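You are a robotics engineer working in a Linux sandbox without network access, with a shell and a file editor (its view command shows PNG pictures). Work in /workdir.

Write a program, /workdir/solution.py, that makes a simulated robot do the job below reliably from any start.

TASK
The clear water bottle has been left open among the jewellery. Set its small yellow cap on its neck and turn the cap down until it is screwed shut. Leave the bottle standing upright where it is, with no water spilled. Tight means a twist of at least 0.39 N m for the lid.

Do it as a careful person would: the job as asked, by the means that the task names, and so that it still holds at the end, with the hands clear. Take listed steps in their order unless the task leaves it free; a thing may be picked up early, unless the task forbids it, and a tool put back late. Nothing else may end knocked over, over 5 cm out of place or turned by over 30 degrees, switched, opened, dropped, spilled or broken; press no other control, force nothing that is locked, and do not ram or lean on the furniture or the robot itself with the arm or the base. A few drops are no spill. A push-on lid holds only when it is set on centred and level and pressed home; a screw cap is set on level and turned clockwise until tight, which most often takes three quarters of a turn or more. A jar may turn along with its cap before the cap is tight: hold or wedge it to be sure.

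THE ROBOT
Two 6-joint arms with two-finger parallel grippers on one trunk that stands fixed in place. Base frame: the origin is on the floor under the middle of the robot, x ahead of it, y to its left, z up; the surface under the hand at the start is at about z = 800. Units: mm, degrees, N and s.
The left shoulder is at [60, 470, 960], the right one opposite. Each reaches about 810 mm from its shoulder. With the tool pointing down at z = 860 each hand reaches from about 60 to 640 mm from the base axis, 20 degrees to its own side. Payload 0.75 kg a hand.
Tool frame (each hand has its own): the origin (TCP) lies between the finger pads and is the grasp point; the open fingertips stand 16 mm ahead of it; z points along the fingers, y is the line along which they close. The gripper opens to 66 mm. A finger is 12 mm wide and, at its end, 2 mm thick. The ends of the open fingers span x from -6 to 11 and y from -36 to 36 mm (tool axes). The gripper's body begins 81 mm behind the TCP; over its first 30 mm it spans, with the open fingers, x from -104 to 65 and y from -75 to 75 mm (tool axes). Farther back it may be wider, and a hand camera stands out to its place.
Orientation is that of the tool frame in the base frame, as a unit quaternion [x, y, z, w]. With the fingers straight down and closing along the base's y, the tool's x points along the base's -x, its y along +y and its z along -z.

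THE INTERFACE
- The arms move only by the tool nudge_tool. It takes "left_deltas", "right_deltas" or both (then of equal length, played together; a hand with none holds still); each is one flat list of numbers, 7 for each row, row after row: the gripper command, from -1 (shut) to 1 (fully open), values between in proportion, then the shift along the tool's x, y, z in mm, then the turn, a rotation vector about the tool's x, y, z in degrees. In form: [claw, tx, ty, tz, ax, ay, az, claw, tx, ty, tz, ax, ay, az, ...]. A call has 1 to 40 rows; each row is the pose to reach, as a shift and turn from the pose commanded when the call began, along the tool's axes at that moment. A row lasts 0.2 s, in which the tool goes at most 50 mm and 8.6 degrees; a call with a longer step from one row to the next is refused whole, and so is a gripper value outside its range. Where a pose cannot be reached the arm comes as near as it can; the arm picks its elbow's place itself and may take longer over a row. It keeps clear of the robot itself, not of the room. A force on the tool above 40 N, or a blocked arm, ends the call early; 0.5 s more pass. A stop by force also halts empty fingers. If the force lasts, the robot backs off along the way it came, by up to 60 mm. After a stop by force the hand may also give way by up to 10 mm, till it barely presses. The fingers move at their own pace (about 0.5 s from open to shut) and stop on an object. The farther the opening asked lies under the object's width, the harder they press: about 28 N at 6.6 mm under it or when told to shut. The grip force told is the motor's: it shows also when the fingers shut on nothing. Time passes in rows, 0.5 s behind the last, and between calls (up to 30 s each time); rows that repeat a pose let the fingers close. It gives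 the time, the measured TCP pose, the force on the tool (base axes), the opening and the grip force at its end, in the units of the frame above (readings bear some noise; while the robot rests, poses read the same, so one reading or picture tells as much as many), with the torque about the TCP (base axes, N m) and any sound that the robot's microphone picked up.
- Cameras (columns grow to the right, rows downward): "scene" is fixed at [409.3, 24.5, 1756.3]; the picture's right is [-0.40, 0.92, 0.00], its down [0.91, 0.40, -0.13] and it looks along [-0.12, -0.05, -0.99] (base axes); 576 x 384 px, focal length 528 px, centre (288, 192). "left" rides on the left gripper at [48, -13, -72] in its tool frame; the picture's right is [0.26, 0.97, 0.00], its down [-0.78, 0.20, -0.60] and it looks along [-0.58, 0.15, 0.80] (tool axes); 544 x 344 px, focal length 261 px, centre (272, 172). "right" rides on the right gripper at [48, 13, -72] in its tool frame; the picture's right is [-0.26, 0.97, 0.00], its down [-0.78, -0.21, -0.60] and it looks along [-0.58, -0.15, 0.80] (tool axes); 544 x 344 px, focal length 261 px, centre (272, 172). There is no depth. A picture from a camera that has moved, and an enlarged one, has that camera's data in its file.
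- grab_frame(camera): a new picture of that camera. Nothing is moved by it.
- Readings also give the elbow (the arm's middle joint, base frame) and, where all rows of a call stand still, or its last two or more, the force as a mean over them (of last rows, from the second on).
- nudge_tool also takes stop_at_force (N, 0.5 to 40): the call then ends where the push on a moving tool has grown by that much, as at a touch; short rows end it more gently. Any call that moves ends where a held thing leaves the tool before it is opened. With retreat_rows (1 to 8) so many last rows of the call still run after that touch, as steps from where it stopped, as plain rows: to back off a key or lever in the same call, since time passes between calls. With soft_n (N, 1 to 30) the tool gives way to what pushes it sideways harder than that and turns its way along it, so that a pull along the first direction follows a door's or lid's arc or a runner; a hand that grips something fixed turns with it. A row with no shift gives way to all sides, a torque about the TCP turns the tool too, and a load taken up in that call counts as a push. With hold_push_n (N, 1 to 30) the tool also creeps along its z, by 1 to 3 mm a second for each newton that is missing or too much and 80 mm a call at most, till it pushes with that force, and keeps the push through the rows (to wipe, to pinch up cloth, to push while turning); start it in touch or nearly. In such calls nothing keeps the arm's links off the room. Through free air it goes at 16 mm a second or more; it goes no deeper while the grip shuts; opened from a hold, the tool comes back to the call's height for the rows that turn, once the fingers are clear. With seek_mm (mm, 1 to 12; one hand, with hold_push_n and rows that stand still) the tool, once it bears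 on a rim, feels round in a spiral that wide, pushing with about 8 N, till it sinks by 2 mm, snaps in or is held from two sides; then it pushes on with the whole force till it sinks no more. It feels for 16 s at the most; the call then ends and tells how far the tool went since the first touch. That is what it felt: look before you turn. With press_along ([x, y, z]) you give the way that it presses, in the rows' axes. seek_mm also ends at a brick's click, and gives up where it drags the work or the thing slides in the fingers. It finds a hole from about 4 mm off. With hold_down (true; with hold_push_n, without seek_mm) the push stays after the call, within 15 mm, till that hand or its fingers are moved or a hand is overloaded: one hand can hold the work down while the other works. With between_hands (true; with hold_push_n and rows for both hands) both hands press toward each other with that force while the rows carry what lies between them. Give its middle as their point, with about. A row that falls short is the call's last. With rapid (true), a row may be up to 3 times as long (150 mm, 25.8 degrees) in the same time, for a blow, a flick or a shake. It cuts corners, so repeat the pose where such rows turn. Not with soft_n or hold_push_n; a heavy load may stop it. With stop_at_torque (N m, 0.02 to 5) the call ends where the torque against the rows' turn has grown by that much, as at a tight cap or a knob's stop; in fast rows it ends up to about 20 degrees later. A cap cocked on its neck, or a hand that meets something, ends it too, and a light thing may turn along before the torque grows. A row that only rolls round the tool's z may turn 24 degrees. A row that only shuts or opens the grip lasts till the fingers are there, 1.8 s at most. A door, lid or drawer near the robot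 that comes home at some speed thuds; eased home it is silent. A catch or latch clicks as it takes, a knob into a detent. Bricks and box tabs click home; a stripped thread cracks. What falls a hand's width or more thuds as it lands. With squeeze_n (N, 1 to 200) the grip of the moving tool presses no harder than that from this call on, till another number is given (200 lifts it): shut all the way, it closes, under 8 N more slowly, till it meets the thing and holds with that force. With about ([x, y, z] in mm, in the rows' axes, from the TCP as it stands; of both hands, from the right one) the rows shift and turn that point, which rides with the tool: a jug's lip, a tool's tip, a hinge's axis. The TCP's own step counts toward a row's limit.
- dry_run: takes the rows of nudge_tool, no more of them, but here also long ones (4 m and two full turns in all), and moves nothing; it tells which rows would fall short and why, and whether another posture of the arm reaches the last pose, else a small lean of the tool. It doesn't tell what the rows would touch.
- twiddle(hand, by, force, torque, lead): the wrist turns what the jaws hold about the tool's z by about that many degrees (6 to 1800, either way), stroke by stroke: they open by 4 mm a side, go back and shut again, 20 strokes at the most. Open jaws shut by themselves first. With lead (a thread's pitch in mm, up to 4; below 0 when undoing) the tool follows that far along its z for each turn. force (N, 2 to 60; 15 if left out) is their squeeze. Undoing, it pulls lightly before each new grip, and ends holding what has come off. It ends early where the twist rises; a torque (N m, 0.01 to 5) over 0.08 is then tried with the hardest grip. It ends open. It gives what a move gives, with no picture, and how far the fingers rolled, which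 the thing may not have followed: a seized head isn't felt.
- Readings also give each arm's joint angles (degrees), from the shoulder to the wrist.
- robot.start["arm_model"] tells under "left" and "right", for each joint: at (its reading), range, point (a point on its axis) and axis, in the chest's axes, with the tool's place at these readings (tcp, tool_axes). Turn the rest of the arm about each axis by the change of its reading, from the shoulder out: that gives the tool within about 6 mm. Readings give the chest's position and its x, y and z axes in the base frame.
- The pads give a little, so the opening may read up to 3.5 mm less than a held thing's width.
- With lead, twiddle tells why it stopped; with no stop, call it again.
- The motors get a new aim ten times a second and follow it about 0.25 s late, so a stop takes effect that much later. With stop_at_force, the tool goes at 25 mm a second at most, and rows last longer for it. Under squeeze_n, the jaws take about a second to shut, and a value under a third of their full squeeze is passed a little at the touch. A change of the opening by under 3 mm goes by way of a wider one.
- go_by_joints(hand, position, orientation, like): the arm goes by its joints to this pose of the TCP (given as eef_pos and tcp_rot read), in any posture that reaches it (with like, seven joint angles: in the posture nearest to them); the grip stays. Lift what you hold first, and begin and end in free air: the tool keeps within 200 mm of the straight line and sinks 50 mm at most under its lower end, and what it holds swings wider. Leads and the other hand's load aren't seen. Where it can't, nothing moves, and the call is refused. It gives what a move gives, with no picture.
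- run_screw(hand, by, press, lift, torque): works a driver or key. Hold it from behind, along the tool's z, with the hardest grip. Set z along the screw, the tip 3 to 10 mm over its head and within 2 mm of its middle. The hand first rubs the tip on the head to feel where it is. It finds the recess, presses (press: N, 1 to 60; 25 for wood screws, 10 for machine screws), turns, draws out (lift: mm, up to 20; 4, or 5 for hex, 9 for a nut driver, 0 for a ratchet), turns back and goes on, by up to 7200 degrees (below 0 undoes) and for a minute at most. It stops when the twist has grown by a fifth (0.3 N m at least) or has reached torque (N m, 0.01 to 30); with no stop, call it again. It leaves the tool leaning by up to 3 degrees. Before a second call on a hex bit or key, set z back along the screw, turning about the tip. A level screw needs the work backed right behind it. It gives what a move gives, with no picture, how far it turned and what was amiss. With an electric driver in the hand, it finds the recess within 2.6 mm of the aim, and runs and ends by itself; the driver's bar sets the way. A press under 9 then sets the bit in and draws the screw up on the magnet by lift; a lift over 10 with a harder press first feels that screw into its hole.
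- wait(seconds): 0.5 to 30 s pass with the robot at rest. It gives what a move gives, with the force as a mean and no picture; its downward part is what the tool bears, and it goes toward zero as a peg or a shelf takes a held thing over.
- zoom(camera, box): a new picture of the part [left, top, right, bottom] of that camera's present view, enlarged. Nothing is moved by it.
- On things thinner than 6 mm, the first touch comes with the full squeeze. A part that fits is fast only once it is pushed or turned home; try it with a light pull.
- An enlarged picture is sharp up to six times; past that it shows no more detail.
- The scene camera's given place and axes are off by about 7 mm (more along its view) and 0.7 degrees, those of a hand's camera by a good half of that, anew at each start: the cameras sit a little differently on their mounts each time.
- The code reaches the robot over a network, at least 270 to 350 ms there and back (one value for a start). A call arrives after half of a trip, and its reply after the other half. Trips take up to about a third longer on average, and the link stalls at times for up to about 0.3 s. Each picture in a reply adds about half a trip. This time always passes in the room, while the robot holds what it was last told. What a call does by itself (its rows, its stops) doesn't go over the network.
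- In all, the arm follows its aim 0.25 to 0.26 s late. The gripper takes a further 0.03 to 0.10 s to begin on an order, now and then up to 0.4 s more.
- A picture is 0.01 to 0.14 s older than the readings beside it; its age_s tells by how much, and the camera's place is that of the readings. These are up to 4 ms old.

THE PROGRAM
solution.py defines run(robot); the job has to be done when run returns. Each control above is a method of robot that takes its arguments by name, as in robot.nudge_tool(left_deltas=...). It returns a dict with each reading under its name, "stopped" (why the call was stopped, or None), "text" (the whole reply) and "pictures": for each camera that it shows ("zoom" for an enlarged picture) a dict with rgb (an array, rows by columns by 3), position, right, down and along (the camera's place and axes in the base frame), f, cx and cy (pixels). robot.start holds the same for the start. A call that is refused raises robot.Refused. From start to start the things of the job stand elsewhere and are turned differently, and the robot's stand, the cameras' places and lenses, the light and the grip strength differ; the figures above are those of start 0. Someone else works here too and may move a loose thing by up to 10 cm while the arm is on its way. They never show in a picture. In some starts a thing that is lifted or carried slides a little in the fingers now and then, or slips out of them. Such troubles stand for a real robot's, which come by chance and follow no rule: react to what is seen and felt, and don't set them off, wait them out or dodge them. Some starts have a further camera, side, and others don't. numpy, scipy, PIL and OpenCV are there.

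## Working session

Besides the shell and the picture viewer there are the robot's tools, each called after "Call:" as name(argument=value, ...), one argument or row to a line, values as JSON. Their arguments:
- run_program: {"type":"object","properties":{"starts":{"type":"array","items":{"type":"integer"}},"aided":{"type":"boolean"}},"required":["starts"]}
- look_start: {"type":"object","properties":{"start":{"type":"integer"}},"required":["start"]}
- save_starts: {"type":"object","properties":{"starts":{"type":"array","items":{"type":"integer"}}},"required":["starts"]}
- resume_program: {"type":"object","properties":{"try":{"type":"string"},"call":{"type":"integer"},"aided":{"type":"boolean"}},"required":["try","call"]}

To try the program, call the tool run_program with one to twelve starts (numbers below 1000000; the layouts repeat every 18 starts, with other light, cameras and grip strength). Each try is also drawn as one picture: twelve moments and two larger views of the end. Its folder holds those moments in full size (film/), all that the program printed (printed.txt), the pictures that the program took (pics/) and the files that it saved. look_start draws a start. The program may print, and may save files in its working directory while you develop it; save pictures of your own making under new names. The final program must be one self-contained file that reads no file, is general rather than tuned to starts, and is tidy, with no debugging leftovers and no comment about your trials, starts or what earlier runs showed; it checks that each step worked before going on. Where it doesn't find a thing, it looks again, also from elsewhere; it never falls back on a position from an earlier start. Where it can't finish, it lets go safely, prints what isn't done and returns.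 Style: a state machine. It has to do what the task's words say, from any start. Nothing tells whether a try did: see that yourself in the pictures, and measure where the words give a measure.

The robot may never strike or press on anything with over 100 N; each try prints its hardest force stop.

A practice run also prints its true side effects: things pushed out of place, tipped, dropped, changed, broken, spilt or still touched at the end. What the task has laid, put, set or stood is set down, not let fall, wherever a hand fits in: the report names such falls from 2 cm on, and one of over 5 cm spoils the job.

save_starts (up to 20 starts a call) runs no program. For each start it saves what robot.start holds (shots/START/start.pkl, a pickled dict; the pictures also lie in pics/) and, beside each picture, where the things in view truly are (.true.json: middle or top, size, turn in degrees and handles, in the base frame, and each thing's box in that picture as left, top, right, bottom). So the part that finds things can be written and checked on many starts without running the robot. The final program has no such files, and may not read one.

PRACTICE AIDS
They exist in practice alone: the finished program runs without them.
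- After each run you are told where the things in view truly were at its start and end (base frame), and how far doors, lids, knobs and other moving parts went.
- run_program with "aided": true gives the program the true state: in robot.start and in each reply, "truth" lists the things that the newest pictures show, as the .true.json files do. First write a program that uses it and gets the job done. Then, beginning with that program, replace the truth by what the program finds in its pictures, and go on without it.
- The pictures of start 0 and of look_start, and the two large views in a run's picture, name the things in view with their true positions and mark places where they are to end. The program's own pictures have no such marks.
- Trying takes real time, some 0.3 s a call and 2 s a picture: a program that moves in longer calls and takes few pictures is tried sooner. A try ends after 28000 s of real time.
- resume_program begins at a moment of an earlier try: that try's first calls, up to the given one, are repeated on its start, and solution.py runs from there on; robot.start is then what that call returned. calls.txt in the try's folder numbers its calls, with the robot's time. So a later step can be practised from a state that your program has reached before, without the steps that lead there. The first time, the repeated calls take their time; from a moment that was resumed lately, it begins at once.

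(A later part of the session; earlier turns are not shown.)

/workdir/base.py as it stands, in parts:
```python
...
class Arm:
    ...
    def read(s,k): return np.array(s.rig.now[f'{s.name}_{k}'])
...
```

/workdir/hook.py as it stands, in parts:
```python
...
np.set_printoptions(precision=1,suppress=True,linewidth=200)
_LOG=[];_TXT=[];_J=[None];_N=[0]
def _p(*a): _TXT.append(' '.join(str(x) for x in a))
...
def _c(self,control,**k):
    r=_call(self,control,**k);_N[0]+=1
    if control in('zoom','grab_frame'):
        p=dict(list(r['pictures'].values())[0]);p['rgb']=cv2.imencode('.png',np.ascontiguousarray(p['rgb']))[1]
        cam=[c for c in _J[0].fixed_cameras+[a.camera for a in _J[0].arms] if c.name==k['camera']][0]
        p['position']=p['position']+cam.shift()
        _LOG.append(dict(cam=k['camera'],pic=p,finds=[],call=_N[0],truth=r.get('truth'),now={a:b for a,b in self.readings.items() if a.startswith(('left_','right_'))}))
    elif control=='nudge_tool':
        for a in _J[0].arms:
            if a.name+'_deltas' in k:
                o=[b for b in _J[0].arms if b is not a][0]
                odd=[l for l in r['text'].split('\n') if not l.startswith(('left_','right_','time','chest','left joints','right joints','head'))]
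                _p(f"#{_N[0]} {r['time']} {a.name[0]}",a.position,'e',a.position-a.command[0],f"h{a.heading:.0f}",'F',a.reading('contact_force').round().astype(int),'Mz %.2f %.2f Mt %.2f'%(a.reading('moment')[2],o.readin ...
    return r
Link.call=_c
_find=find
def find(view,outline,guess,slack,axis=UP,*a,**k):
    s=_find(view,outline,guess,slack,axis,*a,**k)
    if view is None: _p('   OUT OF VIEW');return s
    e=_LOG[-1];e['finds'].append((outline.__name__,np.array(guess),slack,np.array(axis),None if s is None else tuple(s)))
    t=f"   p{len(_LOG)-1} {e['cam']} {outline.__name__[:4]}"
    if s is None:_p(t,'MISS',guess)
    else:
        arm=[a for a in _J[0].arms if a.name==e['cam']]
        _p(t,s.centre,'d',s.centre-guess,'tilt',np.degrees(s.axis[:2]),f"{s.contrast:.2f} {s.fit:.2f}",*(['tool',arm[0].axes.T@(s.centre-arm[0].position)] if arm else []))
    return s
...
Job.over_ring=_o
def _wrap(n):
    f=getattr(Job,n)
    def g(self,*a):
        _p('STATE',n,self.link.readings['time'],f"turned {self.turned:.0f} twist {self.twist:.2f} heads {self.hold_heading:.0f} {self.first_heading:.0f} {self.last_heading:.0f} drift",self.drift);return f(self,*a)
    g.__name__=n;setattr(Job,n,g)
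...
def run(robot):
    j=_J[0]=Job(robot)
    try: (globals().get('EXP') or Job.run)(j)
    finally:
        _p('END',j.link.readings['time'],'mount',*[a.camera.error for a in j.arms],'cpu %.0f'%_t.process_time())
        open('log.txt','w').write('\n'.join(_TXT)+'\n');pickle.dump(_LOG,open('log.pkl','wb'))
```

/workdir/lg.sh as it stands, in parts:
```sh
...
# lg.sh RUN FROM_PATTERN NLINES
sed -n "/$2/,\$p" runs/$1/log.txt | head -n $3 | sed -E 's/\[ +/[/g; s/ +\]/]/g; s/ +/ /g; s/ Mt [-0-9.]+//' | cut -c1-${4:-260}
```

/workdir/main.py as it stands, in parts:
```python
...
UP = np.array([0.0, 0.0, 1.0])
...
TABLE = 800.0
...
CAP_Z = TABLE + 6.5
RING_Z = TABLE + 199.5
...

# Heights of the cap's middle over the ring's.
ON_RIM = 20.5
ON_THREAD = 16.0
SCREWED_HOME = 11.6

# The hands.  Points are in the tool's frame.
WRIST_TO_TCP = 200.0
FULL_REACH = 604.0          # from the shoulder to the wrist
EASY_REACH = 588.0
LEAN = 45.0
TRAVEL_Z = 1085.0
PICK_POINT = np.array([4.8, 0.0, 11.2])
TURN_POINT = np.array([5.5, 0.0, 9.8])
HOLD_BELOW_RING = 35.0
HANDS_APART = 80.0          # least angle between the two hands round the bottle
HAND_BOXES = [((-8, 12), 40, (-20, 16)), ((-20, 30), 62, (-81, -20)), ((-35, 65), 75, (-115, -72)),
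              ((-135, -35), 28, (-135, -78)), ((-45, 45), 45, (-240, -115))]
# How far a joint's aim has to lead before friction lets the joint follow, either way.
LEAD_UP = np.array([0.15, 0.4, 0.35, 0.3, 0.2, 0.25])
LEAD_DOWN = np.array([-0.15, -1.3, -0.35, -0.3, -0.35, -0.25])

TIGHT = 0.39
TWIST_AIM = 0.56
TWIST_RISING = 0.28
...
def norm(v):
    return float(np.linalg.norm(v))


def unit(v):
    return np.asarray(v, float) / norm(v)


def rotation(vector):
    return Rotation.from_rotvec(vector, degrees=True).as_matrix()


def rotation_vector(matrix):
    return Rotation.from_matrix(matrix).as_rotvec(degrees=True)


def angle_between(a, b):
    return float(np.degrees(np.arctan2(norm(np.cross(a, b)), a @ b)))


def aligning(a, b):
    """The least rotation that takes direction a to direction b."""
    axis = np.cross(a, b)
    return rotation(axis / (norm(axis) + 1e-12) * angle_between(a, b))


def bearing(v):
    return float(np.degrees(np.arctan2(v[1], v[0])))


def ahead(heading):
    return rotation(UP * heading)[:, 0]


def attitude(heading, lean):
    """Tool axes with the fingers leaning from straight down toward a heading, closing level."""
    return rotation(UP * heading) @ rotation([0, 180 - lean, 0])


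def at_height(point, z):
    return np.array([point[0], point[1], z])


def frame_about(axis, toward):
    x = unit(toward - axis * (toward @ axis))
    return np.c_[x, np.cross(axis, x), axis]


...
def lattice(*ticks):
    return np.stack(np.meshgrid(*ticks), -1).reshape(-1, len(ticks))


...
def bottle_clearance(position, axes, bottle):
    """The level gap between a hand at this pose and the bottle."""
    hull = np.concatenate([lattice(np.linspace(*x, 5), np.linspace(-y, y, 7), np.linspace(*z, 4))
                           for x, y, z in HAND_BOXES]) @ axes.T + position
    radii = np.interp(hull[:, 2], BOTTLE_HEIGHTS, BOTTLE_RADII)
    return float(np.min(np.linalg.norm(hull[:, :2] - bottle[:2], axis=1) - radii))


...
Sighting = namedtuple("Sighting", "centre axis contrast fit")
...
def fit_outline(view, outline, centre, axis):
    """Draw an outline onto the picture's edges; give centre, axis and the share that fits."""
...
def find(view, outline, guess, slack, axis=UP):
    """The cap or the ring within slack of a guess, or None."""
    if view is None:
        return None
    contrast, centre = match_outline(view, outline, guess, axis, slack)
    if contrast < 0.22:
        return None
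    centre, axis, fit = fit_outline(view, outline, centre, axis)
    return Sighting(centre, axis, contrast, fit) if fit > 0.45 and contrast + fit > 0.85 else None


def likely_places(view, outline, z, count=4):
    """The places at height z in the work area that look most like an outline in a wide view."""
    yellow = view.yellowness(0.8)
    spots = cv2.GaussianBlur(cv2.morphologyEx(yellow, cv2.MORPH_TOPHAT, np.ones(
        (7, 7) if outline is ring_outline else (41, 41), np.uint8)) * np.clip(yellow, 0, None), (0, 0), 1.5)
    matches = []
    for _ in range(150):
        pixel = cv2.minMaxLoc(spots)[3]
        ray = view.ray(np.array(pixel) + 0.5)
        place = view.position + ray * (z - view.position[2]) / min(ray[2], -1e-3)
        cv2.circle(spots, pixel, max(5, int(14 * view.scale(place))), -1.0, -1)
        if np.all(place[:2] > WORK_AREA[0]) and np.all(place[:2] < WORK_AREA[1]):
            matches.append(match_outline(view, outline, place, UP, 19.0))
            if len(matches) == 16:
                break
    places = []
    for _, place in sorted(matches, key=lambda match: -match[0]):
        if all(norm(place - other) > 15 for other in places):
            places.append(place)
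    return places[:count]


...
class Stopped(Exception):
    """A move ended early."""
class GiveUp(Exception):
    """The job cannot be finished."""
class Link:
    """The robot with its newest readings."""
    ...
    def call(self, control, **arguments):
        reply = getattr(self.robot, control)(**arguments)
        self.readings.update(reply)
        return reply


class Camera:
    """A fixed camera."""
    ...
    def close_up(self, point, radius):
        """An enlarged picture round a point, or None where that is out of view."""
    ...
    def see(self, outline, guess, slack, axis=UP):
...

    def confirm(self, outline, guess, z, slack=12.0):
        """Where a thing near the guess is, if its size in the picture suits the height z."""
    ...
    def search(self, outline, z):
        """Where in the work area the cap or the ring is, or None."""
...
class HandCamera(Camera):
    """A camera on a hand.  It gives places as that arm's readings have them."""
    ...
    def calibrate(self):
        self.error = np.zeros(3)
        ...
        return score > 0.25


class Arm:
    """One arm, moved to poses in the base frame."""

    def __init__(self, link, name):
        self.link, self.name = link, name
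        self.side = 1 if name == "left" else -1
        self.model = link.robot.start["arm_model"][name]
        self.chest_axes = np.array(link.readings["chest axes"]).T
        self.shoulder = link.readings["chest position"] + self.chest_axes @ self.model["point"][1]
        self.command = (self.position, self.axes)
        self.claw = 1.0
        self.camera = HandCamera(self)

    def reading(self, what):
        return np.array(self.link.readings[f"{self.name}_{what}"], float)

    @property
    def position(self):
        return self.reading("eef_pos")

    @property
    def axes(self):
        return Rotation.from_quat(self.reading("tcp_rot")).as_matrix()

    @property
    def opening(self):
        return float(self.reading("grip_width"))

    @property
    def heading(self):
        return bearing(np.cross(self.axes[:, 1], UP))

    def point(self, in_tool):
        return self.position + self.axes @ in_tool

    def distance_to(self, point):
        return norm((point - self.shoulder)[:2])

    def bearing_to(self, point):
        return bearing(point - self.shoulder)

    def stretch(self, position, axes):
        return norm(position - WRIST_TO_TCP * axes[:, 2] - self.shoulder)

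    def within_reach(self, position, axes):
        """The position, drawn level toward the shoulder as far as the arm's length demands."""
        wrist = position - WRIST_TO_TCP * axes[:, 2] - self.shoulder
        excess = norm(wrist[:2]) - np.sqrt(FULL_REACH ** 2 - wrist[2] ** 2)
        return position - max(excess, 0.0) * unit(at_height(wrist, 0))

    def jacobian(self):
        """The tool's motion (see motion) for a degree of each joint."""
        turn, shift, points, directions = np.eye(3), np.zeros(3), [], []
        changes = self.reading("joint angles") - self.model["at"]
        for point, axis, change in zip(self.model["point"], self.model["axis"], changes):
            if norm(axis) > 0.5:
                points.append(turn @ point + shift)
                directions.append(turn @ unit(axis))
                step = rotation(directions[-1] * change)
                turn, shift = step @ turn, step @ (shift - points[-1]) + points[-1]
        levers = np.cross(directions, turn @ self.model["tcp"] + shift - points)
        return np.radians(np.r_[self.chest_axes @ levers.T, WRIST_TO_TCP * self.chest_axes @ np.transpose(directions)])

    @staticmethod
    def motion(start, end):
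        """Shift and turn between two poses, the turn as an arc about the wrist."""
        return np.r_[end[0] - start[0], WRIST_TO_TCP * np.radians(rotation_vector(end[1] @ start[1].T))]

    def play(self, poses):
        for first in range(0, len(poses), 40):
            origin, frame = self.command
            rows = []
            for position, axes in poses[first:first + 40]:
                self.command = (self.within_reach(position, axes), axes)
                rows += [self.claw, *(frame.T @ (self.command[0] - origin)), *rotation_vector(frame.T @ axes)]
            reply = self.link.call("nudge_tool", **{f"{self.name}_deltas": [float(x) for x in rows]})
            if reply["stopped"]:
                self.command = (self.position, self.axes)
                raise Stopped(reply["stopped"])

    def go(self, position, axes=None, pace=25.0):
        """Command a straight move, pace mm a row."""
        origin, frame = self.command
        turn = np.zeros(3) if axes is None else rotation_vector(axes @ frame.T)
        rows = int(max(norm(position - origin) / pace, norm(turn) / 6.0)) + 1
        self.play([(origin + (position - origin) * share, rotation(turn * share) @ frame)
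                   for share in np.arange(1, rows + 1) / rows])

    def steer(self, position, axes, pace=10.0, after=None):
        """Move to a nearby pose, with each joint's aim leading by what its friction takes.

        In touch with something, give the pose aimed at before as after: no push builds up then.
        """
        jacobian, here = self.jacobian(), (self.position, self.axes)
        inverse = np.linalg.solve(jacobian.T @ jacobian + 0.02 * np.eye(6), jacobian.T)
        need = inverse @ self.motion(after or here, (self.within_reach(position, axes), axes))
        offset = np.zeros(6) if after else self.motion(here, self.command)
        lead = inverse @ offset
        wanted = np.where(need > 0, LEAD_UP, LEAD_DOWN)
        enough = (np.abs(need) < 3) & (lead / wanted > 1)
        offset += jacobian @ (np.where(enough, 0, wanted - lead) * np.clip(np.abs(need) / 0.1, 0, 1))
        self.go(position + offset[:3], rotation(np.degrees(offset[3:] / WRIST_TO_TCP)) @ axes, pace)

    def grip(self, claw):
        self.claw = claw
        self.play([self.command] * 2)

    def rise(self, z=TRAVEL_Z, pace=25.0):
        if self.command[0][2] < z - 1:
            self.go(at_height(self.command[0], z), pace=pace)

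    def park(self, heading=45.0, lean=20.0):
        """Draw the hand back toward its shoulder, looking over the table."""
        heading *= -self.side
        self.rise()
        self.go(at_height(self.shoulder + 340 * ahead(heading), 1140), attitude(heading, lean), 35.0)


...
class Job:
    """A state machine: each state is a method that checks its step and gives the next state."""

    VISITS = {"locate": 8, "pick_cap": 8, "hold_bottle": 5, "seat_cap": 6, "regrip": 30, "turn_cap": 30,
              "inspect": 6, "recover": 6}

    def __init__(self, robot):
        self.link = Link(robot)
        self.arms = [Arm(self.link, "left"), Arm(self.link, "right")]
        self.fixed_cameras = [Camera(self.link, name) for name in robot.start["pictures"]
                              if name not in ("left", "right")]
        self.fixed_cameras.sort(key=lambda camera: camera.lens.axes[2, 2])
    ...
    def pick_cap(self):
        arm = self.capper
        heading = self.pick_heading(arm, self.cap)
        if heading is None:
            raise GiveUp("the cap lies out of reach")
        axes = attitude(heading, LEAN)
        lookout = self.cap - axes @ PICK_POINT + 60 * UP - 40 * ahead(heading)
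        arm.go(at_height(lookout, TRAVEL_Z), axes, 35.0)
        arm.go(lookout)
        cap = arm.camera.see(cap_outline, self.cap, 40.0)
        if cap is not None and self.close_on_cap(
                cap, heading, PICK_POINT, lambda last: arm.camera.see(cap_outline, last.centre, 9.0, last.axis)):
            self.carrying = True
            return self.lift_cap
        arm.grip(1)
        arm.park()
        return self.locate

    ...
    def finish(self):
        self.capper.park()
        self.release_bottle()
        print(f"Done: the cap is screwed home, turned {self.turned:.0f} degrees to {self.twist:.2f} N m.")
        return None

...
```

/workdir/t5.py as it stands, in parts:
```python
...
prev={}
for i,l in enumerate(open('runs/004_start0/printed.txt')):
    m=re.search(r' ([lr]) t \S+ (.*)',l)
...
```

View /tmp/m.png

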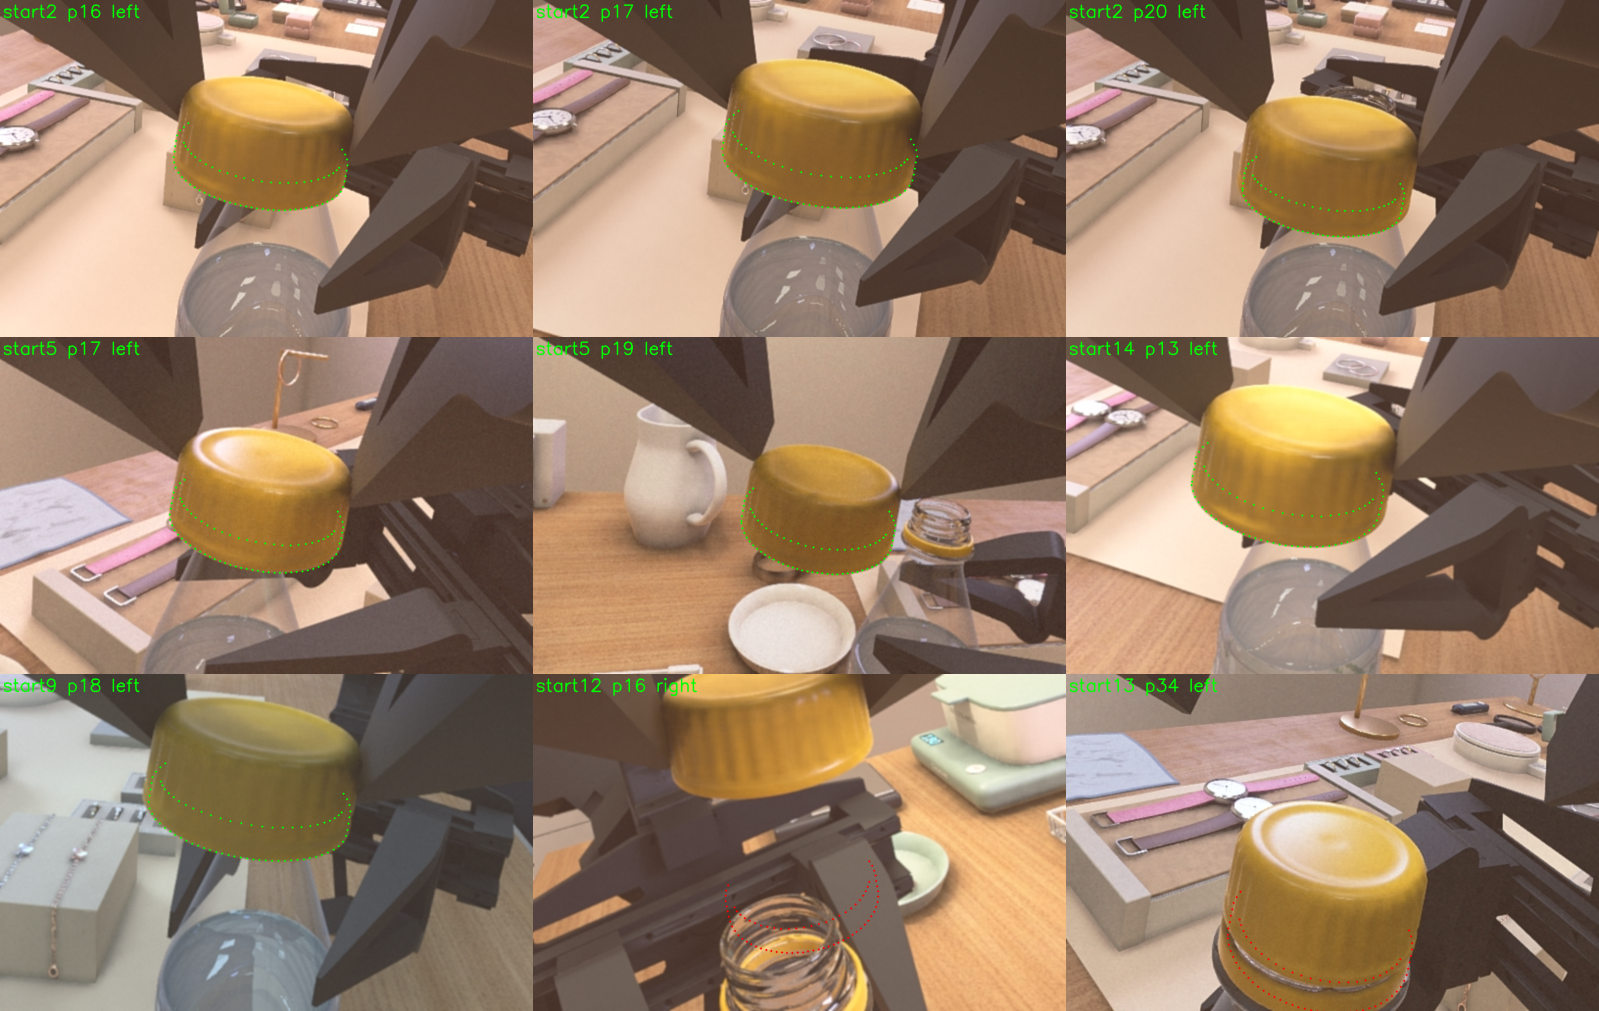

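```bash
cd /workdir && cp main.py main_v1.py && python - <<'E'
s=open('main.py').read()

# ---- constants
old=s[s.index("# Heights of the cap's middle over"):s.index("TIGHT = 0.39")]
new='''# Heights of the cap's middle over the ring's.
ON_RIM = 20.5
ON_THREAD = 16.0
SCREWED_HOME = 12.5

# The arms and hands.  Points are in the tool's frame.
UPPER_ARM, FOREARM, WRIST_TO_TCP = 306.0, 300.0, 200.0
FULL_REACH = 604.0          # from the shoulder to the wrist
EASY_REACH = 588.0
LEAN = 45.0
TRAVEL_Z = 1085.0
MEETING_PLACE = np.array([300.0, 0.0, 1130.0])
PICK_POINT = np.array([4.8, 0.0, 11.2])
TURN_POINT = np.array([5.5, 0.0, 9.8])
HOLD_BELOW_RING = 35.0
HANDS_APART = 80.0          # least angle between the two hands round the bottle
HAND_BOXES = [((-8, 12), 40, (-20, 16)), ((-20, 30), 62, (-81, -20)), ((-35, 65), 75, (-115, -72)),
              ((-135, -35), 28, (-135, -78)), ((-45, 45), 45, (-240, -115))]
# Friction holds each joint until its aim is PLAY beyond the middle, which SAG tells.
PLAY = np.array([0.15, 0.85, 0.35, 0.3, 0.28, 0.25])
SAG = np.array([0.0, -0.45, 0.0, 0.0, -0.07, 0.0])

'''
s=s.replace(old,new)

# ---- find: stay near the guess
old=s[s.index("    centre, axis, fit = fit_outline(view, outline, centre, axis)\n    return Sighting"):s.index("def likely_places")]
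new='''    centre, axis, fit = fit_outline(view, outline, centre, axis)
    near = norm(centre - guess) < 1.7 * slack + 0.05 * norm(guess - view.position)
    return Sighting(centre, axis, contrast, fit) if near and fit > 0.45 and contrast + fit > 0.85 else None


def find_loose_cap(view, guess, slack):
    """The cap within slack of a guess, whichever way up it lies, or None."""
    sightings = [find(view, cap_outline, guess, slack, axis) for axis in (UP, -UP)]
    return max(filter(None, sightings), key=lambda cap: cap.contrast + cap.fit, default=None)


'''
s=s.replace(old,new)

old=s[s.index("class Arm:"):]
new='''class Arm:
    """One arm, moved to poses (position, axes) in the base frame."""

    def __init__(self, link, name):
        self.link, self.name = link, name
        self.side = 1 if name == "left" else -1
        shoulder = link.robot.start["arm_model"][name]["point"][1]
        self.shoulder = link.readings["chest position"] + np.array(link.readings["chest axes"]).T @ shoulder
        self.command = self.pose
        self.claw = 1.0
        self.sag = SAG
        self.easy_posture = None
        self.camera = HandCamera(self)

    def reading(self, what):
        return np.array(self.link.readings[f"{self.name}_{what}"], float)

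    @property
    def position(self):
        return self.reading("eef_pos")

    @property
    def axes(self):
        return Rotation.from_quat(self.reading("tcp_rot")).as_matrix()

    @property
    def pose(self):
        return self.position, self.axes

    @property
    def opening(self):
        return float(self.reading("grip_width"))

    @property
    def heading(self):
        return bearing(np.cross(self.axes[:, 1], UP))

    @property
    def has_cap(self):
        return self.claw < 0 and 26 < self.opening < 35

    def point(self, in_tool):
        return self.position + self.axes @ in_tool

    def distance_to(self, point):
        return norm((point - self.shoulder)[:2])

    def bearing_to(self, point):
        return bearing(point - self.shoulder)

    def stretch(self, position, axes):
        return norm(position - WRIST_TO_TCP * axes[:, 2] - self.shoulder)

    def within_reach(self, position, axes):
        """The position, drawn level toward the shoulder as far as the arm's length demands."""
        wrist = position - WRIST_TO_TCP * axes[:, 2] - self.shoulder
        excess = norm(wrist[:2]) - np.sqrt(FULL_REACH ** 2 - wrist[2] ** 2)
        return position - max(excess, 0.0) * unit(at_height(wrist, 0))

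    def elbow_and_wrist(self, position, axes):
        wrist, span = position - WRIST_TO_TCP * axes[:, 2], min(self.stretch(position, axes), FULL_REACH)
        along = (UPPER_ARM ** 2 - FOREARM ** 2 + span ** 2) / (2 * span)
        frame = frame_about(unit(wrist - self.shoulder), UP)
        return self.shoulder + frame @ [np.sqrt(UPPER_ARM ** 2 - along ** 2), 0, along], wrist

    def wrist_bend(self, position, axes):
        """The angle between forearm and hand.  With none, the wrist cannot turn sideways."""
        elbow, wrist = self.elbow_and_wrist(position, axes)
        return angle_between(wrist - elbow, axes[:, 2])

    def jacobian(self, position, axes):
        """The tool's motion (see motion) for a degree of each joint."""
        elbow, wrist = self.elbow_and_wrist(position, axes)
        left = unit(np.cross(UP, wrist - self.shoulder))
        hinge = unit(np.cross(wrist - elbow, axes[:, 2]) + 1e-6 * left)
        directions = np.array([UP, left, left, unit(wrist - elbow), hinge * np.sign(hinge @ left), axes[:, 2]])
        levers = position - np.array([self.shoulder, self.shoulder, elbow, wrist, wrist, wrist])
        return np.radians(np.c_[np.cross(directions, levers), WRIST_TO_TCP * directions]).T

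    @staticmethod
    def motion(start, end):
        """Shift and turn between two poses, the turn as an arc about the wrist."""
        return np.r_[end[0] - start[0], WRIST_TO_TCP * np.radians(rotation_vector(end[1] @ start[1].T))]

    def joint_change(self, pose, motion):
        jacobian = self.jacobian(*pose)
        return np.linalg.solve(jacobian.T @ jacobian + 0.02 * np.eye(6), jacobian.T @ motion)

    def check(self, reply):
        if reply["stopped"]:
            self.command = self.pose
            raise Stopped(reply["stopped"])
        if "out of reach" in reply["text"]:
            shortfall, self.command = norm(self.command[0] - self.position), self.pose
            if shortfall > 40:
                raise Stopped(f"the {self.name} hand fell short of its goal")

    def play(self, poses):
        for first in range(0, len(poses), 40):
            origin, frame = self.command
            rows = []
            for position, axes in poses[first:first + 40]:
                self.command = (self.within_reach(position, axes), axes)
                rows += [self.claw, *(frame.T @ (self.command[0] - origin)), *rotation_vector(frame.T @ axes)]
            self.check(self.link.call("nudge_tool", **{f"{self.name}_deltas": [float(x) for x in rows]}))

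    def go(self, position, axes=None, pace=25.0, free=True):
        """Command a straight move, pace mm a row.  A long one through free air shows the sag."""
        start = origin, frame = self.command
        turn = np.zeros(3) if axes is None else rotation_vector(axes @ frame.T)
        rows = int(max(norm(position - origin) / pace, norm(turn) / 6.0)) + 1
        self.play([(origin + (position - origin) * share, rotation(turn * share) @ frame)
                   for share in np.arange(1, rows + 1) / rows])
        if free and self.wrist_bend(*self.pose) > 15:
            early, late = (self.joint_change(pose, self.motion(start, self.command)) for pose in (start, self.pose))
            steady = np.minimum(early * np.sign(late), np.abs(late)) > 2 * PLAY + 1.5
            lead = self.joint_change(self.pose, self.motion(self.pose, self.command))
            self.sag = np.where(steady, lead - PLAY * np.sign(late), self.sag)

    def steer(self, position, axes, pace=10.0, after=None):
        """Move to a pose, with each joint's aim leading by what its friction takes.

        In touch with something, give the pose aimed at before as after: no push builds up then.
        """
        goal = (self.within_reach(position, axes), axes)
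        need = self.joint_change(goal, self.motion(after or self.pose, goal))
        lead = self.sag if after else self.joint_change(self.pose, self.motion(self.pose, self.command))
        lacking = self.sag + PLAY * np.sign(need) - lead
        enough = (np.abs(need) < 3) & (lacking * need < 0)
        offset = self.jacobian(*goal) @ (lead + np.where(enough, 0, lacking) * np.clip(np.abs(need) / 0.1, 0, 1))
        self.go(goal[0] + offset[:3], rotation(np.degrees(offset[3:] / WRIST_TO_TCP)) @ axes, pace, not after)

    def swing(self, position, axes):
        """Go by the joints, to a pose that needs the wrist turned over or back."""
        self.command = (position, axes)
        self.check(self.link.call("go_by_joints", hand=self.name, position=position.tolist(), like=self.easy_posture,
                                  orientation=Rotation.from_matrix(axes).as_quat().tolist()))

    def grip(self, claw):
        self.claw = claw
        self.play([self.command] * 2)

    def let_go(self, claw=1.0):
        """Ease any downward push, then open the fingers."""
        self.steer(self.position + 0.5 * UP, self.axes, after=self.pose)
        self.grip(claw)

    def rise(self, z=TRAVEL_Z):
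        if self.position[2] < z - 10:
            self.steer(at_height(self.position, z), self.axes, 25.0)

    def parking_pose(self, heading=45.0, lean=20.0):
        """The hand drawn back toward its shoulder, looking over the table."""
        heading *= -self.side
        return at_height(self.shoulder + 340 * ahead(heading), 1140), attitude(heading, lean)

    def park(self, heading=45.0, lean=20.0):
        if self.axes[2, 2] > 0.3:
            self.swing(*self.parking_pose())
        self.rise()
        self.go(*self.parking_pose(heading, lean), 35.0)


# ---------------------------------------------------------------- the job

class Job:
    """A state machine: each state is a method that checks its step and gives the next state."""

    VISITS = {"regrip": 30, "turn_cap": 30, "inspect": 4}  # how often a state may be entered; else 10

    def __init__(self, robot):
        self.link = Link(robot)
        self.arms = [Arm(self.link, "left"), Arm(self.link, "right")]
        self.fixed_cameras = [Camera(self.link, name) for name in robot.start["pictures"]
                              if name not in ("left", "right")]
        self.fixed_cameras.sort(key=lambda camera: camera.lens.axes[2, 2])
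        self.capper, self.holder = self.arms
        self.carrier = None                 # the arm that has the loose cap
        self.bottle = self.cap = None       # rough places of the ring and of the loose cap
        self.ring = self.axis = None        # the ring and the bottle's axis as the capper sees them
        self.held = self.held_axis = None   # the cap in the tool frame of the hand that has it
        self.hold_heading = self.first_heading = self.last_heading = 0.0
        self.drift = np.zeros(3)            # how the neck seems to move to the capper over a stroke
        self.overturned = self.at_bottle = self.on_neck = False
        self.turned = self.twist = 0.0

    def run(self):
        state, visits = self.prepare, Counter()
        try:
            while state is not None:
                visits[state.__name__] += 1
                if visits[state.__name__] > self.VISITS.get(state.__name__, 10):
                    raise GiveUp(f"the step '{state.__name__}' keeps failing")
                try:
                    state = state()
                except Stopped:
                    state = self.recover
        except (GiveUp, self.link.robot.Refused) as reason:
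            self.let_go_safely()
            where = "on the neck but not known to be tight" if self.on_neck else "not on the bottle"
            print(f"Not done: the cap is {where}; {reason}.")

    # ---- finding and planning

    def look_for(self, outline, z):
        """Search with the fixed cameras, then with the free hands' from several places."""
        for camera in self.fixed_cameras:
            place = camera.search(outline, z)
            if place is not None:
                return place
        for heading, lean in ((45, 20), (45, 40), (20, 30), (70, 30), (0, 10), (30, 52), (45, 0)):
            for arm in self.arms:
                arm.park(heading, lean)
            for camera in [arm.camera for arm in self.arms if arm is not self.carrier] + self.fixed_cameras:
                place = camera.search(outline, z)
                if place is not None:
                    for arm in self.arms:
                        arm.park()
                    return place
        return None

    def find_bottle(self):
        self.bottle = self.look_for(ring_outline, RING_Z)
        if self.bottle is None:
            raise GiveUp("the bottle is nowhere to be seen")
        self.capper, self.holder = sorted(self.arms, key=lambda arm: arm.distance_to(self.bottle))
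        self.plan_headings()

    def plan_headings(self):
        """Share the room round the bottle: the holder's heading and the ends of a stroke."""
        capper, holder, away = self.capper, self.holder, self.capper.side
        hold = self.bottle - HOLD_BELOW_RING * UP
        self.hold_heading = holder.bearing_to(hold)
        for _ in range(25):
            if holder.stretch(hold, attitude(self.hold_heading + away, 90)) < FULL_REACH - 6:
                self.hold_heading += away
        top = self.bottle + 30 * UP
        headings = [heading for heading in capper.bearing_to(top) + np.arange(-50, 51)
                    if capper.stretch(top - 4 * ahead(heading), attitude(heading, LEAN)) < EASY_REACH + 6
                    and away * (self.hold_heading - heading) >= HANDS_APART]
        if len(headings) < 20 or holder.distance_to(hold) > FULL_REACH + WRIST_TO_TCP + 25:
            raise GiveUp("the bottle stands beyond the reach of both hands together")
        self.first_heading, self.last_heading = headings[-1], headings[0]

    def pick_heading(self, arm, cap):
        """The heading from which a hand gets at a cap on the table best, or None."""
        choices = []
        for change in range(-80, 81, 4):
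            heading = arm.bearing_to(cap) + change
            axes = attitude(heading, LEAN)
            places = [cap - axes @ (PICK_POINT + [0, 0, back]) for back in (0, 90)]
            gap = min(bottle_clearance(place, axes, self.bottle) for place in places)
            bend = min(arm.wrist_bend(place, axes) for place in places)
            if gap > 8 and bend > 14 and max(arm.stretch(place, axes) for place in places) < EASY_REACH:
                choices.append((min(gap, 55) + 2 * min(bend, 25) - 0.3 * abs(change), heading))
        return max(choices)[1] if choices else None

    def choose_picker(self):
        """The arm for the loose cap.  An overturned cap changes hands, so it is the holder's first."""
        for arm in (self.holder, self.capper) if self.overturned else (self.capper, self.holder):
            if self.pick_heading(arm, self.cap) is not None:
                return arm
        raise GiveUp("the cap lies out of reach")

    def shared_spot(self):
        """The place on the table nearest to the cap's last one that both hands get at with ease."""
        spots = lattice(np.arange(340, 421, 40), np.arange(-120, 121, 40), [CAP_Z])
        for spot in sorted(spots, key=lambda spot: norm(spot - self.cap)):
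            if norm((spot - self.bottle)[:2]) > 110 and all(
                    self.pick_heading(arm, spot) is not None for arm in self.arms):
                return spot
        return self.cap

    def see_neck(self, slack, cap=None, cap_axis=None):
        """Sight the ring and the cap in one picture of the capper's; None if either is missed.

        The cap is looked for at the given place, else on the neck.
        """
        middle = self.ring + 6 * self.axis if cap is None else (self.ring + cap) / 2
        view = self.capper.camera.close_up(middle, 22 + norm(middle - self.ring) + slack / 2)
        if cap is None:
            cap = find(view, cap_outline, self.ring + 12 * self.axis, slack, self.axis)
            ring = cap and find(view, ring_outline, cap.centre - 12.5 * self.axis, 3.5, self.axis)
        else:
            cap = find(view, cap_outline, cap, 9.0, cap_axis)
            ring = cap and find(view, ring_outline, self.ring, slack, self.axis)
        if ring is None or norm(cap.centre - ring.centre) < 8:
            return None
        self.ring, self.axis = ring.centre, unit(self.axis + 2 * ring.axis)
        return cap

    def over_ring(self, cap):
        """A sighted cap's distance from the bottle's axis and its height over the ring."""
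        height = float((cap.centre - self.ring) @ self.axis)
        return norm(cap.centre - self.ring - height * self.axis), height

    def note_grasp(self, arm, cap):
        self.held, self.held_axis = arm.axes.T @ (cap.centre - arm.position), arm.axes.T @ cap.axis

    # ---- moves

    def close_on_cap(self, arm, cap, heading, grasp, side_play):
        """Bring the open fingers round a sighted cap, looking again after each move, and shut them."""
        axis = cap.axis
        for attempt in range(8):
            axes = aligning(UP, axis * np.sign(axis[2])) @ attitude(heading, LEAN)
            miss = rotation(-UP * heading) @ (cap.centre - arm.point(grasp))
            if np.all(np.abs(miss) < np.array([1.6, side_play, 1.0]) + 0.15 * attempt):
                self.note_grasp(arm, cap)
                arm.grip(-1)
                return arm.has_cap
            above = 16.0 if miss[2] < -30 else 5.0 if miss[2] < -8 and norm(miss[:2]) > 4 else 0.0
            arm.steer(cap.centre - axes @ grasp + above * UP, axes)
            cap = arm.camera.see(cap_outline, cap.centre, 9.0, axis)
            if cap is None:
                return False
            axis = unit(2 * axis + cap.axis)
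        return False

    def hover(self, heading, grasp, back, height, aside=0.0):
        """Bring a point of the capper's hand so far behind the ring, over it and to its left."""
        axes = attitude(heading, LEAN)
        self.capper.steer(self.ring + rotation(UP * heading) @ [-back, aside, height] - axes @ grasp, axes, 20.0)

    def view_capped_neck(self, heading):
        """Swing the open capper round to a heading and sight the cap on the neck, or None."""
        stroke = self.first_heading - self.last_heading
        self.ring = self.ring + self.drift * (self.capper.heading - heading) / stroke
        for back, height, slack in ((24, 30, 16.0), (45, 32, 24.0), (70, 45, 32.0)):
            self.hover(heading, TURN_POINT, back, height)
            cap = self.see_neck(slack)
            if cap is not None:
                return cap
        return None

    def open_over_neck(self):
        """Open the capper's fingers and draw them just clear of the cap."""
        arm = self.capper
        if arm.has_cap:
            self.ring = arm.point(self.held) - 12 * self.axis
        arm.let_go(0.8)
        self.hover(arm.heading, TURN_POINT, 24, 30)

    def holder_gate(self):
        """Two poses between which the holder swings level in its arm's own plane, short of the bottle."""
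        arm = self.holder
        heading = arm.bearing_to(self.bottle)
        base = arm.shoulder + min(arm.distance_to(self.bottle) - 130, 520) * ahead(heading)
        return ((at_height(base - 40 * ahead(heading), TRAVEL_Z + 20), attitude(heading, 20)),
                (at_height(base, RING_Z + 20), attitude(heading, 90)))

    def release_bottle(self):
        arm = self.holder
        if not self.at_bottle:
            return
        arm.grip(1)
        if norm((arm.position - self.bottle)[:2]) < 80:
            arm.steer(at_height(arm.position, RING_Z - 20), arm.axes)
            arm.go(arm.command[0] - 80 * ahead(arm.heading), pace=15.0)
        for pose in reversed(self.holder_gate()):
            arm.go(*pose)
        self.at_bottle = False
        arm.park()

    def put_cap_down(self, spot):
        """Lower the carried cap until the table bears it, and let go."""
        arm = self.carrier
        heading = self.pick_heading(arm, spot)
        axes = attitude(arm.bearing_to(spot) + 30 if heading is None else heading, LEAN)
        arm.park()
        arm.go(at_height(spot, TRAVEL_Z), axes)
        arm.steer(at_height(spot, TABLE + 60), axes, 25.0)
        for _ in range(16):
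            z = arm.position[2]
            arm.go(arm.command[0] - 7 * UP, pace=3.0)
            if z - arm.position[2] < 1.0:
                break
        arm.grip(1)
        self.carrier = None
        arm.park()

    def let_go_safely(self):
        steps = [self.open_over_neck] if self.on_neck and self.capper.claw < 0 else []
        steps += [self.capper.park, self.release_bottle]
        if self.carrier is not None:
            steps.append(lambda: self.put_cap_down(self.shared_spot()))
        for step in steps + [self.holder.park]:
            try:
                step()
            except (Stopped, self.link.robot.Refused) as reason:
                print(f"While letting go: {reason}")

    # ---- states

    def prepare(self):
        """Clear the view of the table and find how the hands' cameras sit."""
        for arm in self.arms:
            for lean in (20, 5, 30):
                arm.park(lean=lean)
                if arm.camera.calibrate():
                    break
            else:
                raise GiveUp(f"the {arm.name} camera does not show its fingers")
            arm.easy_posture = arm.reading("joint angles").tolist()
        return self.locate

    def locate(self):
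        self.find_bottle()
        self.cap = self.look_for(cap_outline, CAP_Z)
        if self.cap is None:
            raise GiveUp("the cap is nowhere to be seen")
        return self.pick_cap

    def pick_cap(self):
        arm = self.choose_picker()
        heading = self.pick_heading(arm, self.cap)
        axes = attitude(heading, LEAN)
        lookout = self.cap - axes @ (PICK_POINT + [0, 0, 90])
        arm.go(at_height(lookout, TRAVEL_Z + 10), axes, 35.0)
        arm.steer(lookout, axes, 25.0)
        cap = find_loose_cap(arm.camera.close_up(self.cap, 60.0), self.cap, 40.0)
        if cap is not None:
            cap = find_loose_cap(arm.camera.close_up(cap.centre, 22.0), cap.centre, 4.0)
        if cap is not None:
            self.overturned = cap.axis[2] < 0
            if arm is self.choose_picker() and self.close_on_cap(arm, cap, heading, PICK_POINT, 2.5):
                self.carrier = arm
                arm.go(arm.command[0] + 60 * UP - 30 * ahead(heading), pace=12.0)
                return self.carry_cap
        arm.grip(1)
        arm.park()
        return self.locate

    def carry_cap(self):
        """Bring the cap, right way up in the capper's fingers, to where its camera shows the neck."""
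        self.carrier.rise()
        if not self.carrier.has_cap:
            return self.start_over
        if self.overturned:
            return self.hand_over
        if self.carrier is not self.capper:
            self.put_cap_down(self.shared_spot())
            return self.locate
        self.ring, self.axis = self.bottle, UP
        self.hover(self.first_heading, self.held, 80, 65, 80)
        return self.hold_bottle if self.capper.has_cap else self.start_over

    def hand_over(self):
        """Hold the overturned cap up from below, right way up, and take it with the other hand."""
        giver = self.carrier
        taker = self.holder if giver is self.capper else self.capper
        heading = giver.bearing_to(MEETING_PLACE) + 22 * giver.side
        axes = attitude(heading, 180 - LEAN) @ rotation([0, 0, 180])
        giver.go(MEETING_PLACE, attitude(heading, LEAN))
        giver.swing(MEETING_PLACE - axes @ self.held, axes)
        heading += 90 * giver.side
        axes = attitude(heading, LEAN)
        for back in (80, 110, 65):
            taker.grip(1)
            taker.steer(MEETING_PLACE - axes @ (TURN_POINT + [0, 0, back]), axes, 25.0)
            cap = taker.camera.see(cap_outline, MEETING_PLACE, 45.0)
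            if cap is not None and self.close_on_cap(taker, cap, heading, TURN_POINT, 1.2):
                self.carrier, self.overturned = taker, False
                giver.grip(1)
                giver.go(giver.command[0] - 70 * giver.axes[:, 2], pace=12.0)
                taker.go(taker.command[0] - 70 * ahead(heading))
                giver.park()
                return self.carry_cap
            if not giver.has_cap:
                return self.start_over
        raise GiveUp("the overturned cap does not pass from hand to hand")

    def hold_bottle(self):
        """Centre the holder's fingers on the neck, lower them to the bottle's shoulder and shut them."""
        arm = self.holder
        self.at_bottle = True
        for pose in self.holder_gate():
            arm.go(*pose)
        forward, axes = ahead(self.hold_heading), attitude(self.hold_heading, 90)
        arm.steer(self.bottle - 95 * forward, axes, 25.0)
        ring = arm.camera.see(ring_outline, self.bottle, 45.0)
        if ring is None:
            return self.relocate_bottle
        axis = unit(UP + 3 * (ring.axis - forward * (ring.axis @ forward)))
        axes = aligning(UP, axis) @ axes
        for short in (40, 0, 0, 0):
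            miss = arm.axes.T @ (ring.centre - 8 * axis - arm.position)
            if abs(miss[1]) < 2 and abs(miss[2]) < 4:
                break
            arm.steer(ring.centre - 8 * axis - short * forward, axes)
            ring = arm.camera.see(ring_outline, ring.centre, 11.0, axis)
            if ring is None:
                return self.relocate_bottle
        goal = ring.centre - HOLD_BELOW_RING * axis
        for _ in range(3):
            arm.steer(goal, axes, 8.0)
            if abs((goal - arm.position) @ axes[:, 1]) < 0.8 and abs(goal[2] - arm.position[2]) < 3:
                break
        arm.grip(-1)
        return self.sight_neck if 36 < arm.opening < 63 else self.relocate_bottle

    def relocate_bottle(self):
        self.release_bottle()
        self.capper.park(lean=LEAN)
        self.find_bottle()
        return self.carry_cap

    def sight_neck(self):
        """From beside the neck, see where it is and how the cap now sits in the fingers."""
        arm = self.capper
        self.ring, self.axis = self.bottle, UP
        for back, height, aside in ((75, 52, 78), (90, 52, 105), (60, 45, 55)):
            self.hover(self.first_heading, self.held, back, height, aside)
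            if not arm.has_cap:
                return self.start_over
            cap = arm.camera.see(cap_outline, arm.point(self.held), 12.0, arm.axes @ self.held_axis)
            ring = cap and arm.camera.see(ring_outline, self.ring, 38.0)
            if ring is not None:
                self.note_grasp(arm, cap)
                self.ring, self.axis = ring.centre, ring.axis
                self.hover(self.first_heading, self.held, 16, 35)
                return self.seat_cap
        return self.relocate_bottle

    def seat_cap(self):
        """Bring the cap level and centred over the rim, and lower it onto the thread."""
        arm, tilts = self.capper, []
        for attempt in range(14):
            if not arm.has_cap:
                return self.recover
            cap = self.see_neck(8.0 if attempt else 14.0, arm.point(self.held), arm.axes @ self.held_axis)
            if cap is None:
                break
            self.note_grasp(arm, cap)
            tilts.append(self.held_axis)
            aside, height = self.over_ring(cap)
            if height < ON_THREAD and aside < 2.5:
                self.carrier, self.on_neck, self.turned = None, True, 0.0
                self.open_over_neck()
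                return self.regrip
            if height > ON_RIM + 10:
                goal = ON_RIM + 6
            elif height < ON_RIM - 2 or (aside < 1.2 and height < ON_RIM + 4):
                goal = ON_THREAD - 4
            else:
                goal = ON_RIM + 1.5
            axes = aligning(arm.axes @ unit(np.mean(tilts[-3:], 0)), self.axis) @ arm.axes
            arm.steer(self.ring + goal * self.axis - axes @ self.held, axes, 5.0)
        arm.steer(arm.position + 30 * UP, arm.axes)
        return self.sight_neck

    def regrip(self):
        """Sight the cap from both ends of the stroke, and take it at the stroke's start."""
        end = self.view_capped_neck(self.last_heading)
        cap = self.view_capped_neck(self.first_heading)
        if cap is None:
            return self.start_over if end is None else self.regrip
        if end is not None:
            self.drift = end.centre - cap.centre
        if self.close_on_cap(self.capper, cap._replace(axis=self.axis), self.first_heading, TURN_POINT, 1.0):
            return self.turn_cap
        self.open_over_neck()
        return self.regrip

    def turn_cap(self):
        """One clockwise stroke about the bottle's axis, pushing lightly, until the twist is there."""
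        arm = self.capper
        pivot, start_axes = arm.point(self.held), arm.axes
        stroke = self.first_heading - self.last_heading
        aim, angle, strained, twists = (arm.position - 4 * UP, arm.axes), 0.0, 0.0, [0.0]
        while angle < stroke - 1 and strained < 24:
            step = min(4.0 if twists[-1] > TWIST_RISING else 11.0, stroke - angle)
            angle += step
            axes = rotation(-self.axis * angle) @ start_axes
            last, aim = aim, (pivot + self.drift * angle / stroke - 4 * UP - axes @ self.held, axes)
            arm.steer(*aim, after=last)
            if not arm.has_cap:
                break
            # Joint friction adds to the turning wrist's reading and takes from the holding one's.
            twists.append((arm.reading("moment")[2] - self.holder.reading("moment")[2]) / 2)
            strained += step * (min(twists[-2:]) > TWIST_RISING)
            self.turned += step
            self.twist = max(self.twist, min(twists[-2:]))
            if self.twist > TWIST_AIM:
                break
        self.open_over_neck()
        if self.twist > TWIST_AIM or strained >= 24:
            return self.inspect
        if self.turned > 1000:
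            raise GiveUp("the cap turns without getting tight")
        return self.regrip

    def inspect(self):
        """The cap resists: see that it sits low on the neck and that the twist was enough."""
        cap = self.view_capped_neck(self.capper.heading)
        if cap is None or self.over_ring(cap)[1] > SCREWED_HOME or self.twist < TIGHT + 0.05:
            self.twist = 0.0
            return self.regrip
        return self.finish

    def finish(self):
        """Take both hands away and see that the shut bottle stands where it stood."""
        self.capper.park()
        self.release_bottle()
        top = self.bottle + 11 * UP
        if all(camera.confirm(cap_outline, top, top[2], 25.0) is None for camera in self.fixed_cameras):
            print("Not confirmed: no fixed camera shows the cap over the bottle's place.")
        print(f"Done: the cap is screwed home, turned {self.turned:.0f} degrees to {self.twist:.2f} N m.")
        return None

    def recover(self):
        """After a stop or a slip, go on from wherever the cap now is."""
        arm = self.capper
        if self.carrier is not None and self.carrier.has_cap:
            self.carrier.rise()
            return self.relocate_bottle
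        if self.holder.claw < 0 and self.at_bottle and norm((arm.position - self.ring)[:2]) < 45:
            self.carrier, self.on_neck = None, True
            self.open_over_neck()
            return self.regrip
        return self.finish if self.on_neck and self.twist > TIGHT else self.start_over

    def start_over(self):
        """The cap is neither in a hand nor on the neck: clear the table's view and look for it."""
        self.carrier, self.on_neck, self.twist = None, False, 0.0
        self.capper.grip(1)
        self.capper.park()
        self.release_bottle()
        self.holder.grip(1)
        self.holder.park()
        return self.locate


def run(robot):
    Job(robot).run()
'''
s=s.replace(old,new)
open('main.py','w').write(s)

h=open('hook.py').read()
h=h.replace("_LOG=[];","_MOV=[];_LOG=[];")
h=h.replace("elif control=='nudge_tool':","elif control in('nudge_tool','go_by_joints'):")
h=h.replace("if a.name+'_deltas' in k:","if a.name+'_deltas' in k or k.get('hand')==a.name:")
h=h.replace("'Mz %.2f %.2f Mt %.2f'%(a.reading('moment')[2],o.reading('moment')[2],a.reading('moment')@a.axes[:,2]),'g',a.opening,a.reading('grip_force')","'Mz %.2f %.2f'%(a.reading('moment')[2],o.reading('moment')[2]),'g',a.opening")
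h=h.replace("_find=find\n",'''_st=Arm.steer
def _s(self,position,axes,pace=10.0,after=None):
    before=(self.pose,self.command,self.sag.copy())
    _st(self,position,axes,pace,after)
    _MOV.append(dict(arm=self.name,before=before,goal=(position,axes),pose=self.pose,command=self.command,after=after is not None,n=_N[0]))
    _TXT[-1]=_TXT[-1].replace(' e ',' miss '+str(self.position-position)+' e ',1)
Arm.steer=_s
_find=find
''')
h=h.replace("open('log.txt','w').write('\\n'.join(_TXT)+'\\n')","import re;pickle.dump(_MOV,open('mov.pkl','wb'));open('log.txt','w').write(re.sub(r' +',' ',re.sub(r'\\[ +','[',re.sub(r' +\\]',']','\\n'.join(_TXT))))+'\\n')")
h=h.replace("np.degrees(s.axis[:2]),","np.degrees(s.axis[:2]),'v' if s.axis[2]<0 else '',")
h=h.replace("def _wrap(n):","def _wrap(n):")
open('hook.py','w').write(h)
E
cat > sm.py <<'E'
import sys,re,glob
# short summary of runs: sm.py 014
for d in sorted(glob.glob(f'runs/{sys.argv[1]}_*'),key=lambda d:int(d.split('start')[1])):
    L=open(d+'/log.txt').read().split('\n')
    st=[l.split()[1] for l in L if l.startswith('STATE')]
    ab=' '.join({'regrip':'r','turn_cap':'t','prepare':'','locate':'loc','pick_cap':'pick','carry_cap':'carry','hold_bottle':'hold','sight_neck':'sight','seat_cap':'seat'}.get(s,s) for s in st)
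    W=[re.search(r'w\[(.*?)\]y(-?\d+)t(\d+)',l) for l in L];W=[w for w in W if w]
    tr=''
    if W:
        P=[[int(x) for x in w.group(1).split()] for w in W]
        tr=f"w{P[0][:2]}->{P[-1][:2]} dyaw {(int(W[-1].group(2))-int(W[0].group(2))+180)%360-180} maxtilt {max(int(w.group(3)) for w in W)}"
    ov=[l.split()[2] for l in L if 'OVER' in l]
    print(d[9:],ab,'|',tr,'| MISS',sum('MISS' in l for l in L),'oor',sum('out of reach' in l for l in L),'stop',sum('stopped' in l for l in L),'| over',len(ov),ov[-2:],'|',open(d+'/printed.txt').read().strip()[-90:].replace('Done: the cap is screwed home, ',''))
E
cat main.py hook.py > solution.py && python -c "import solution"
```

```text
(no output)
```

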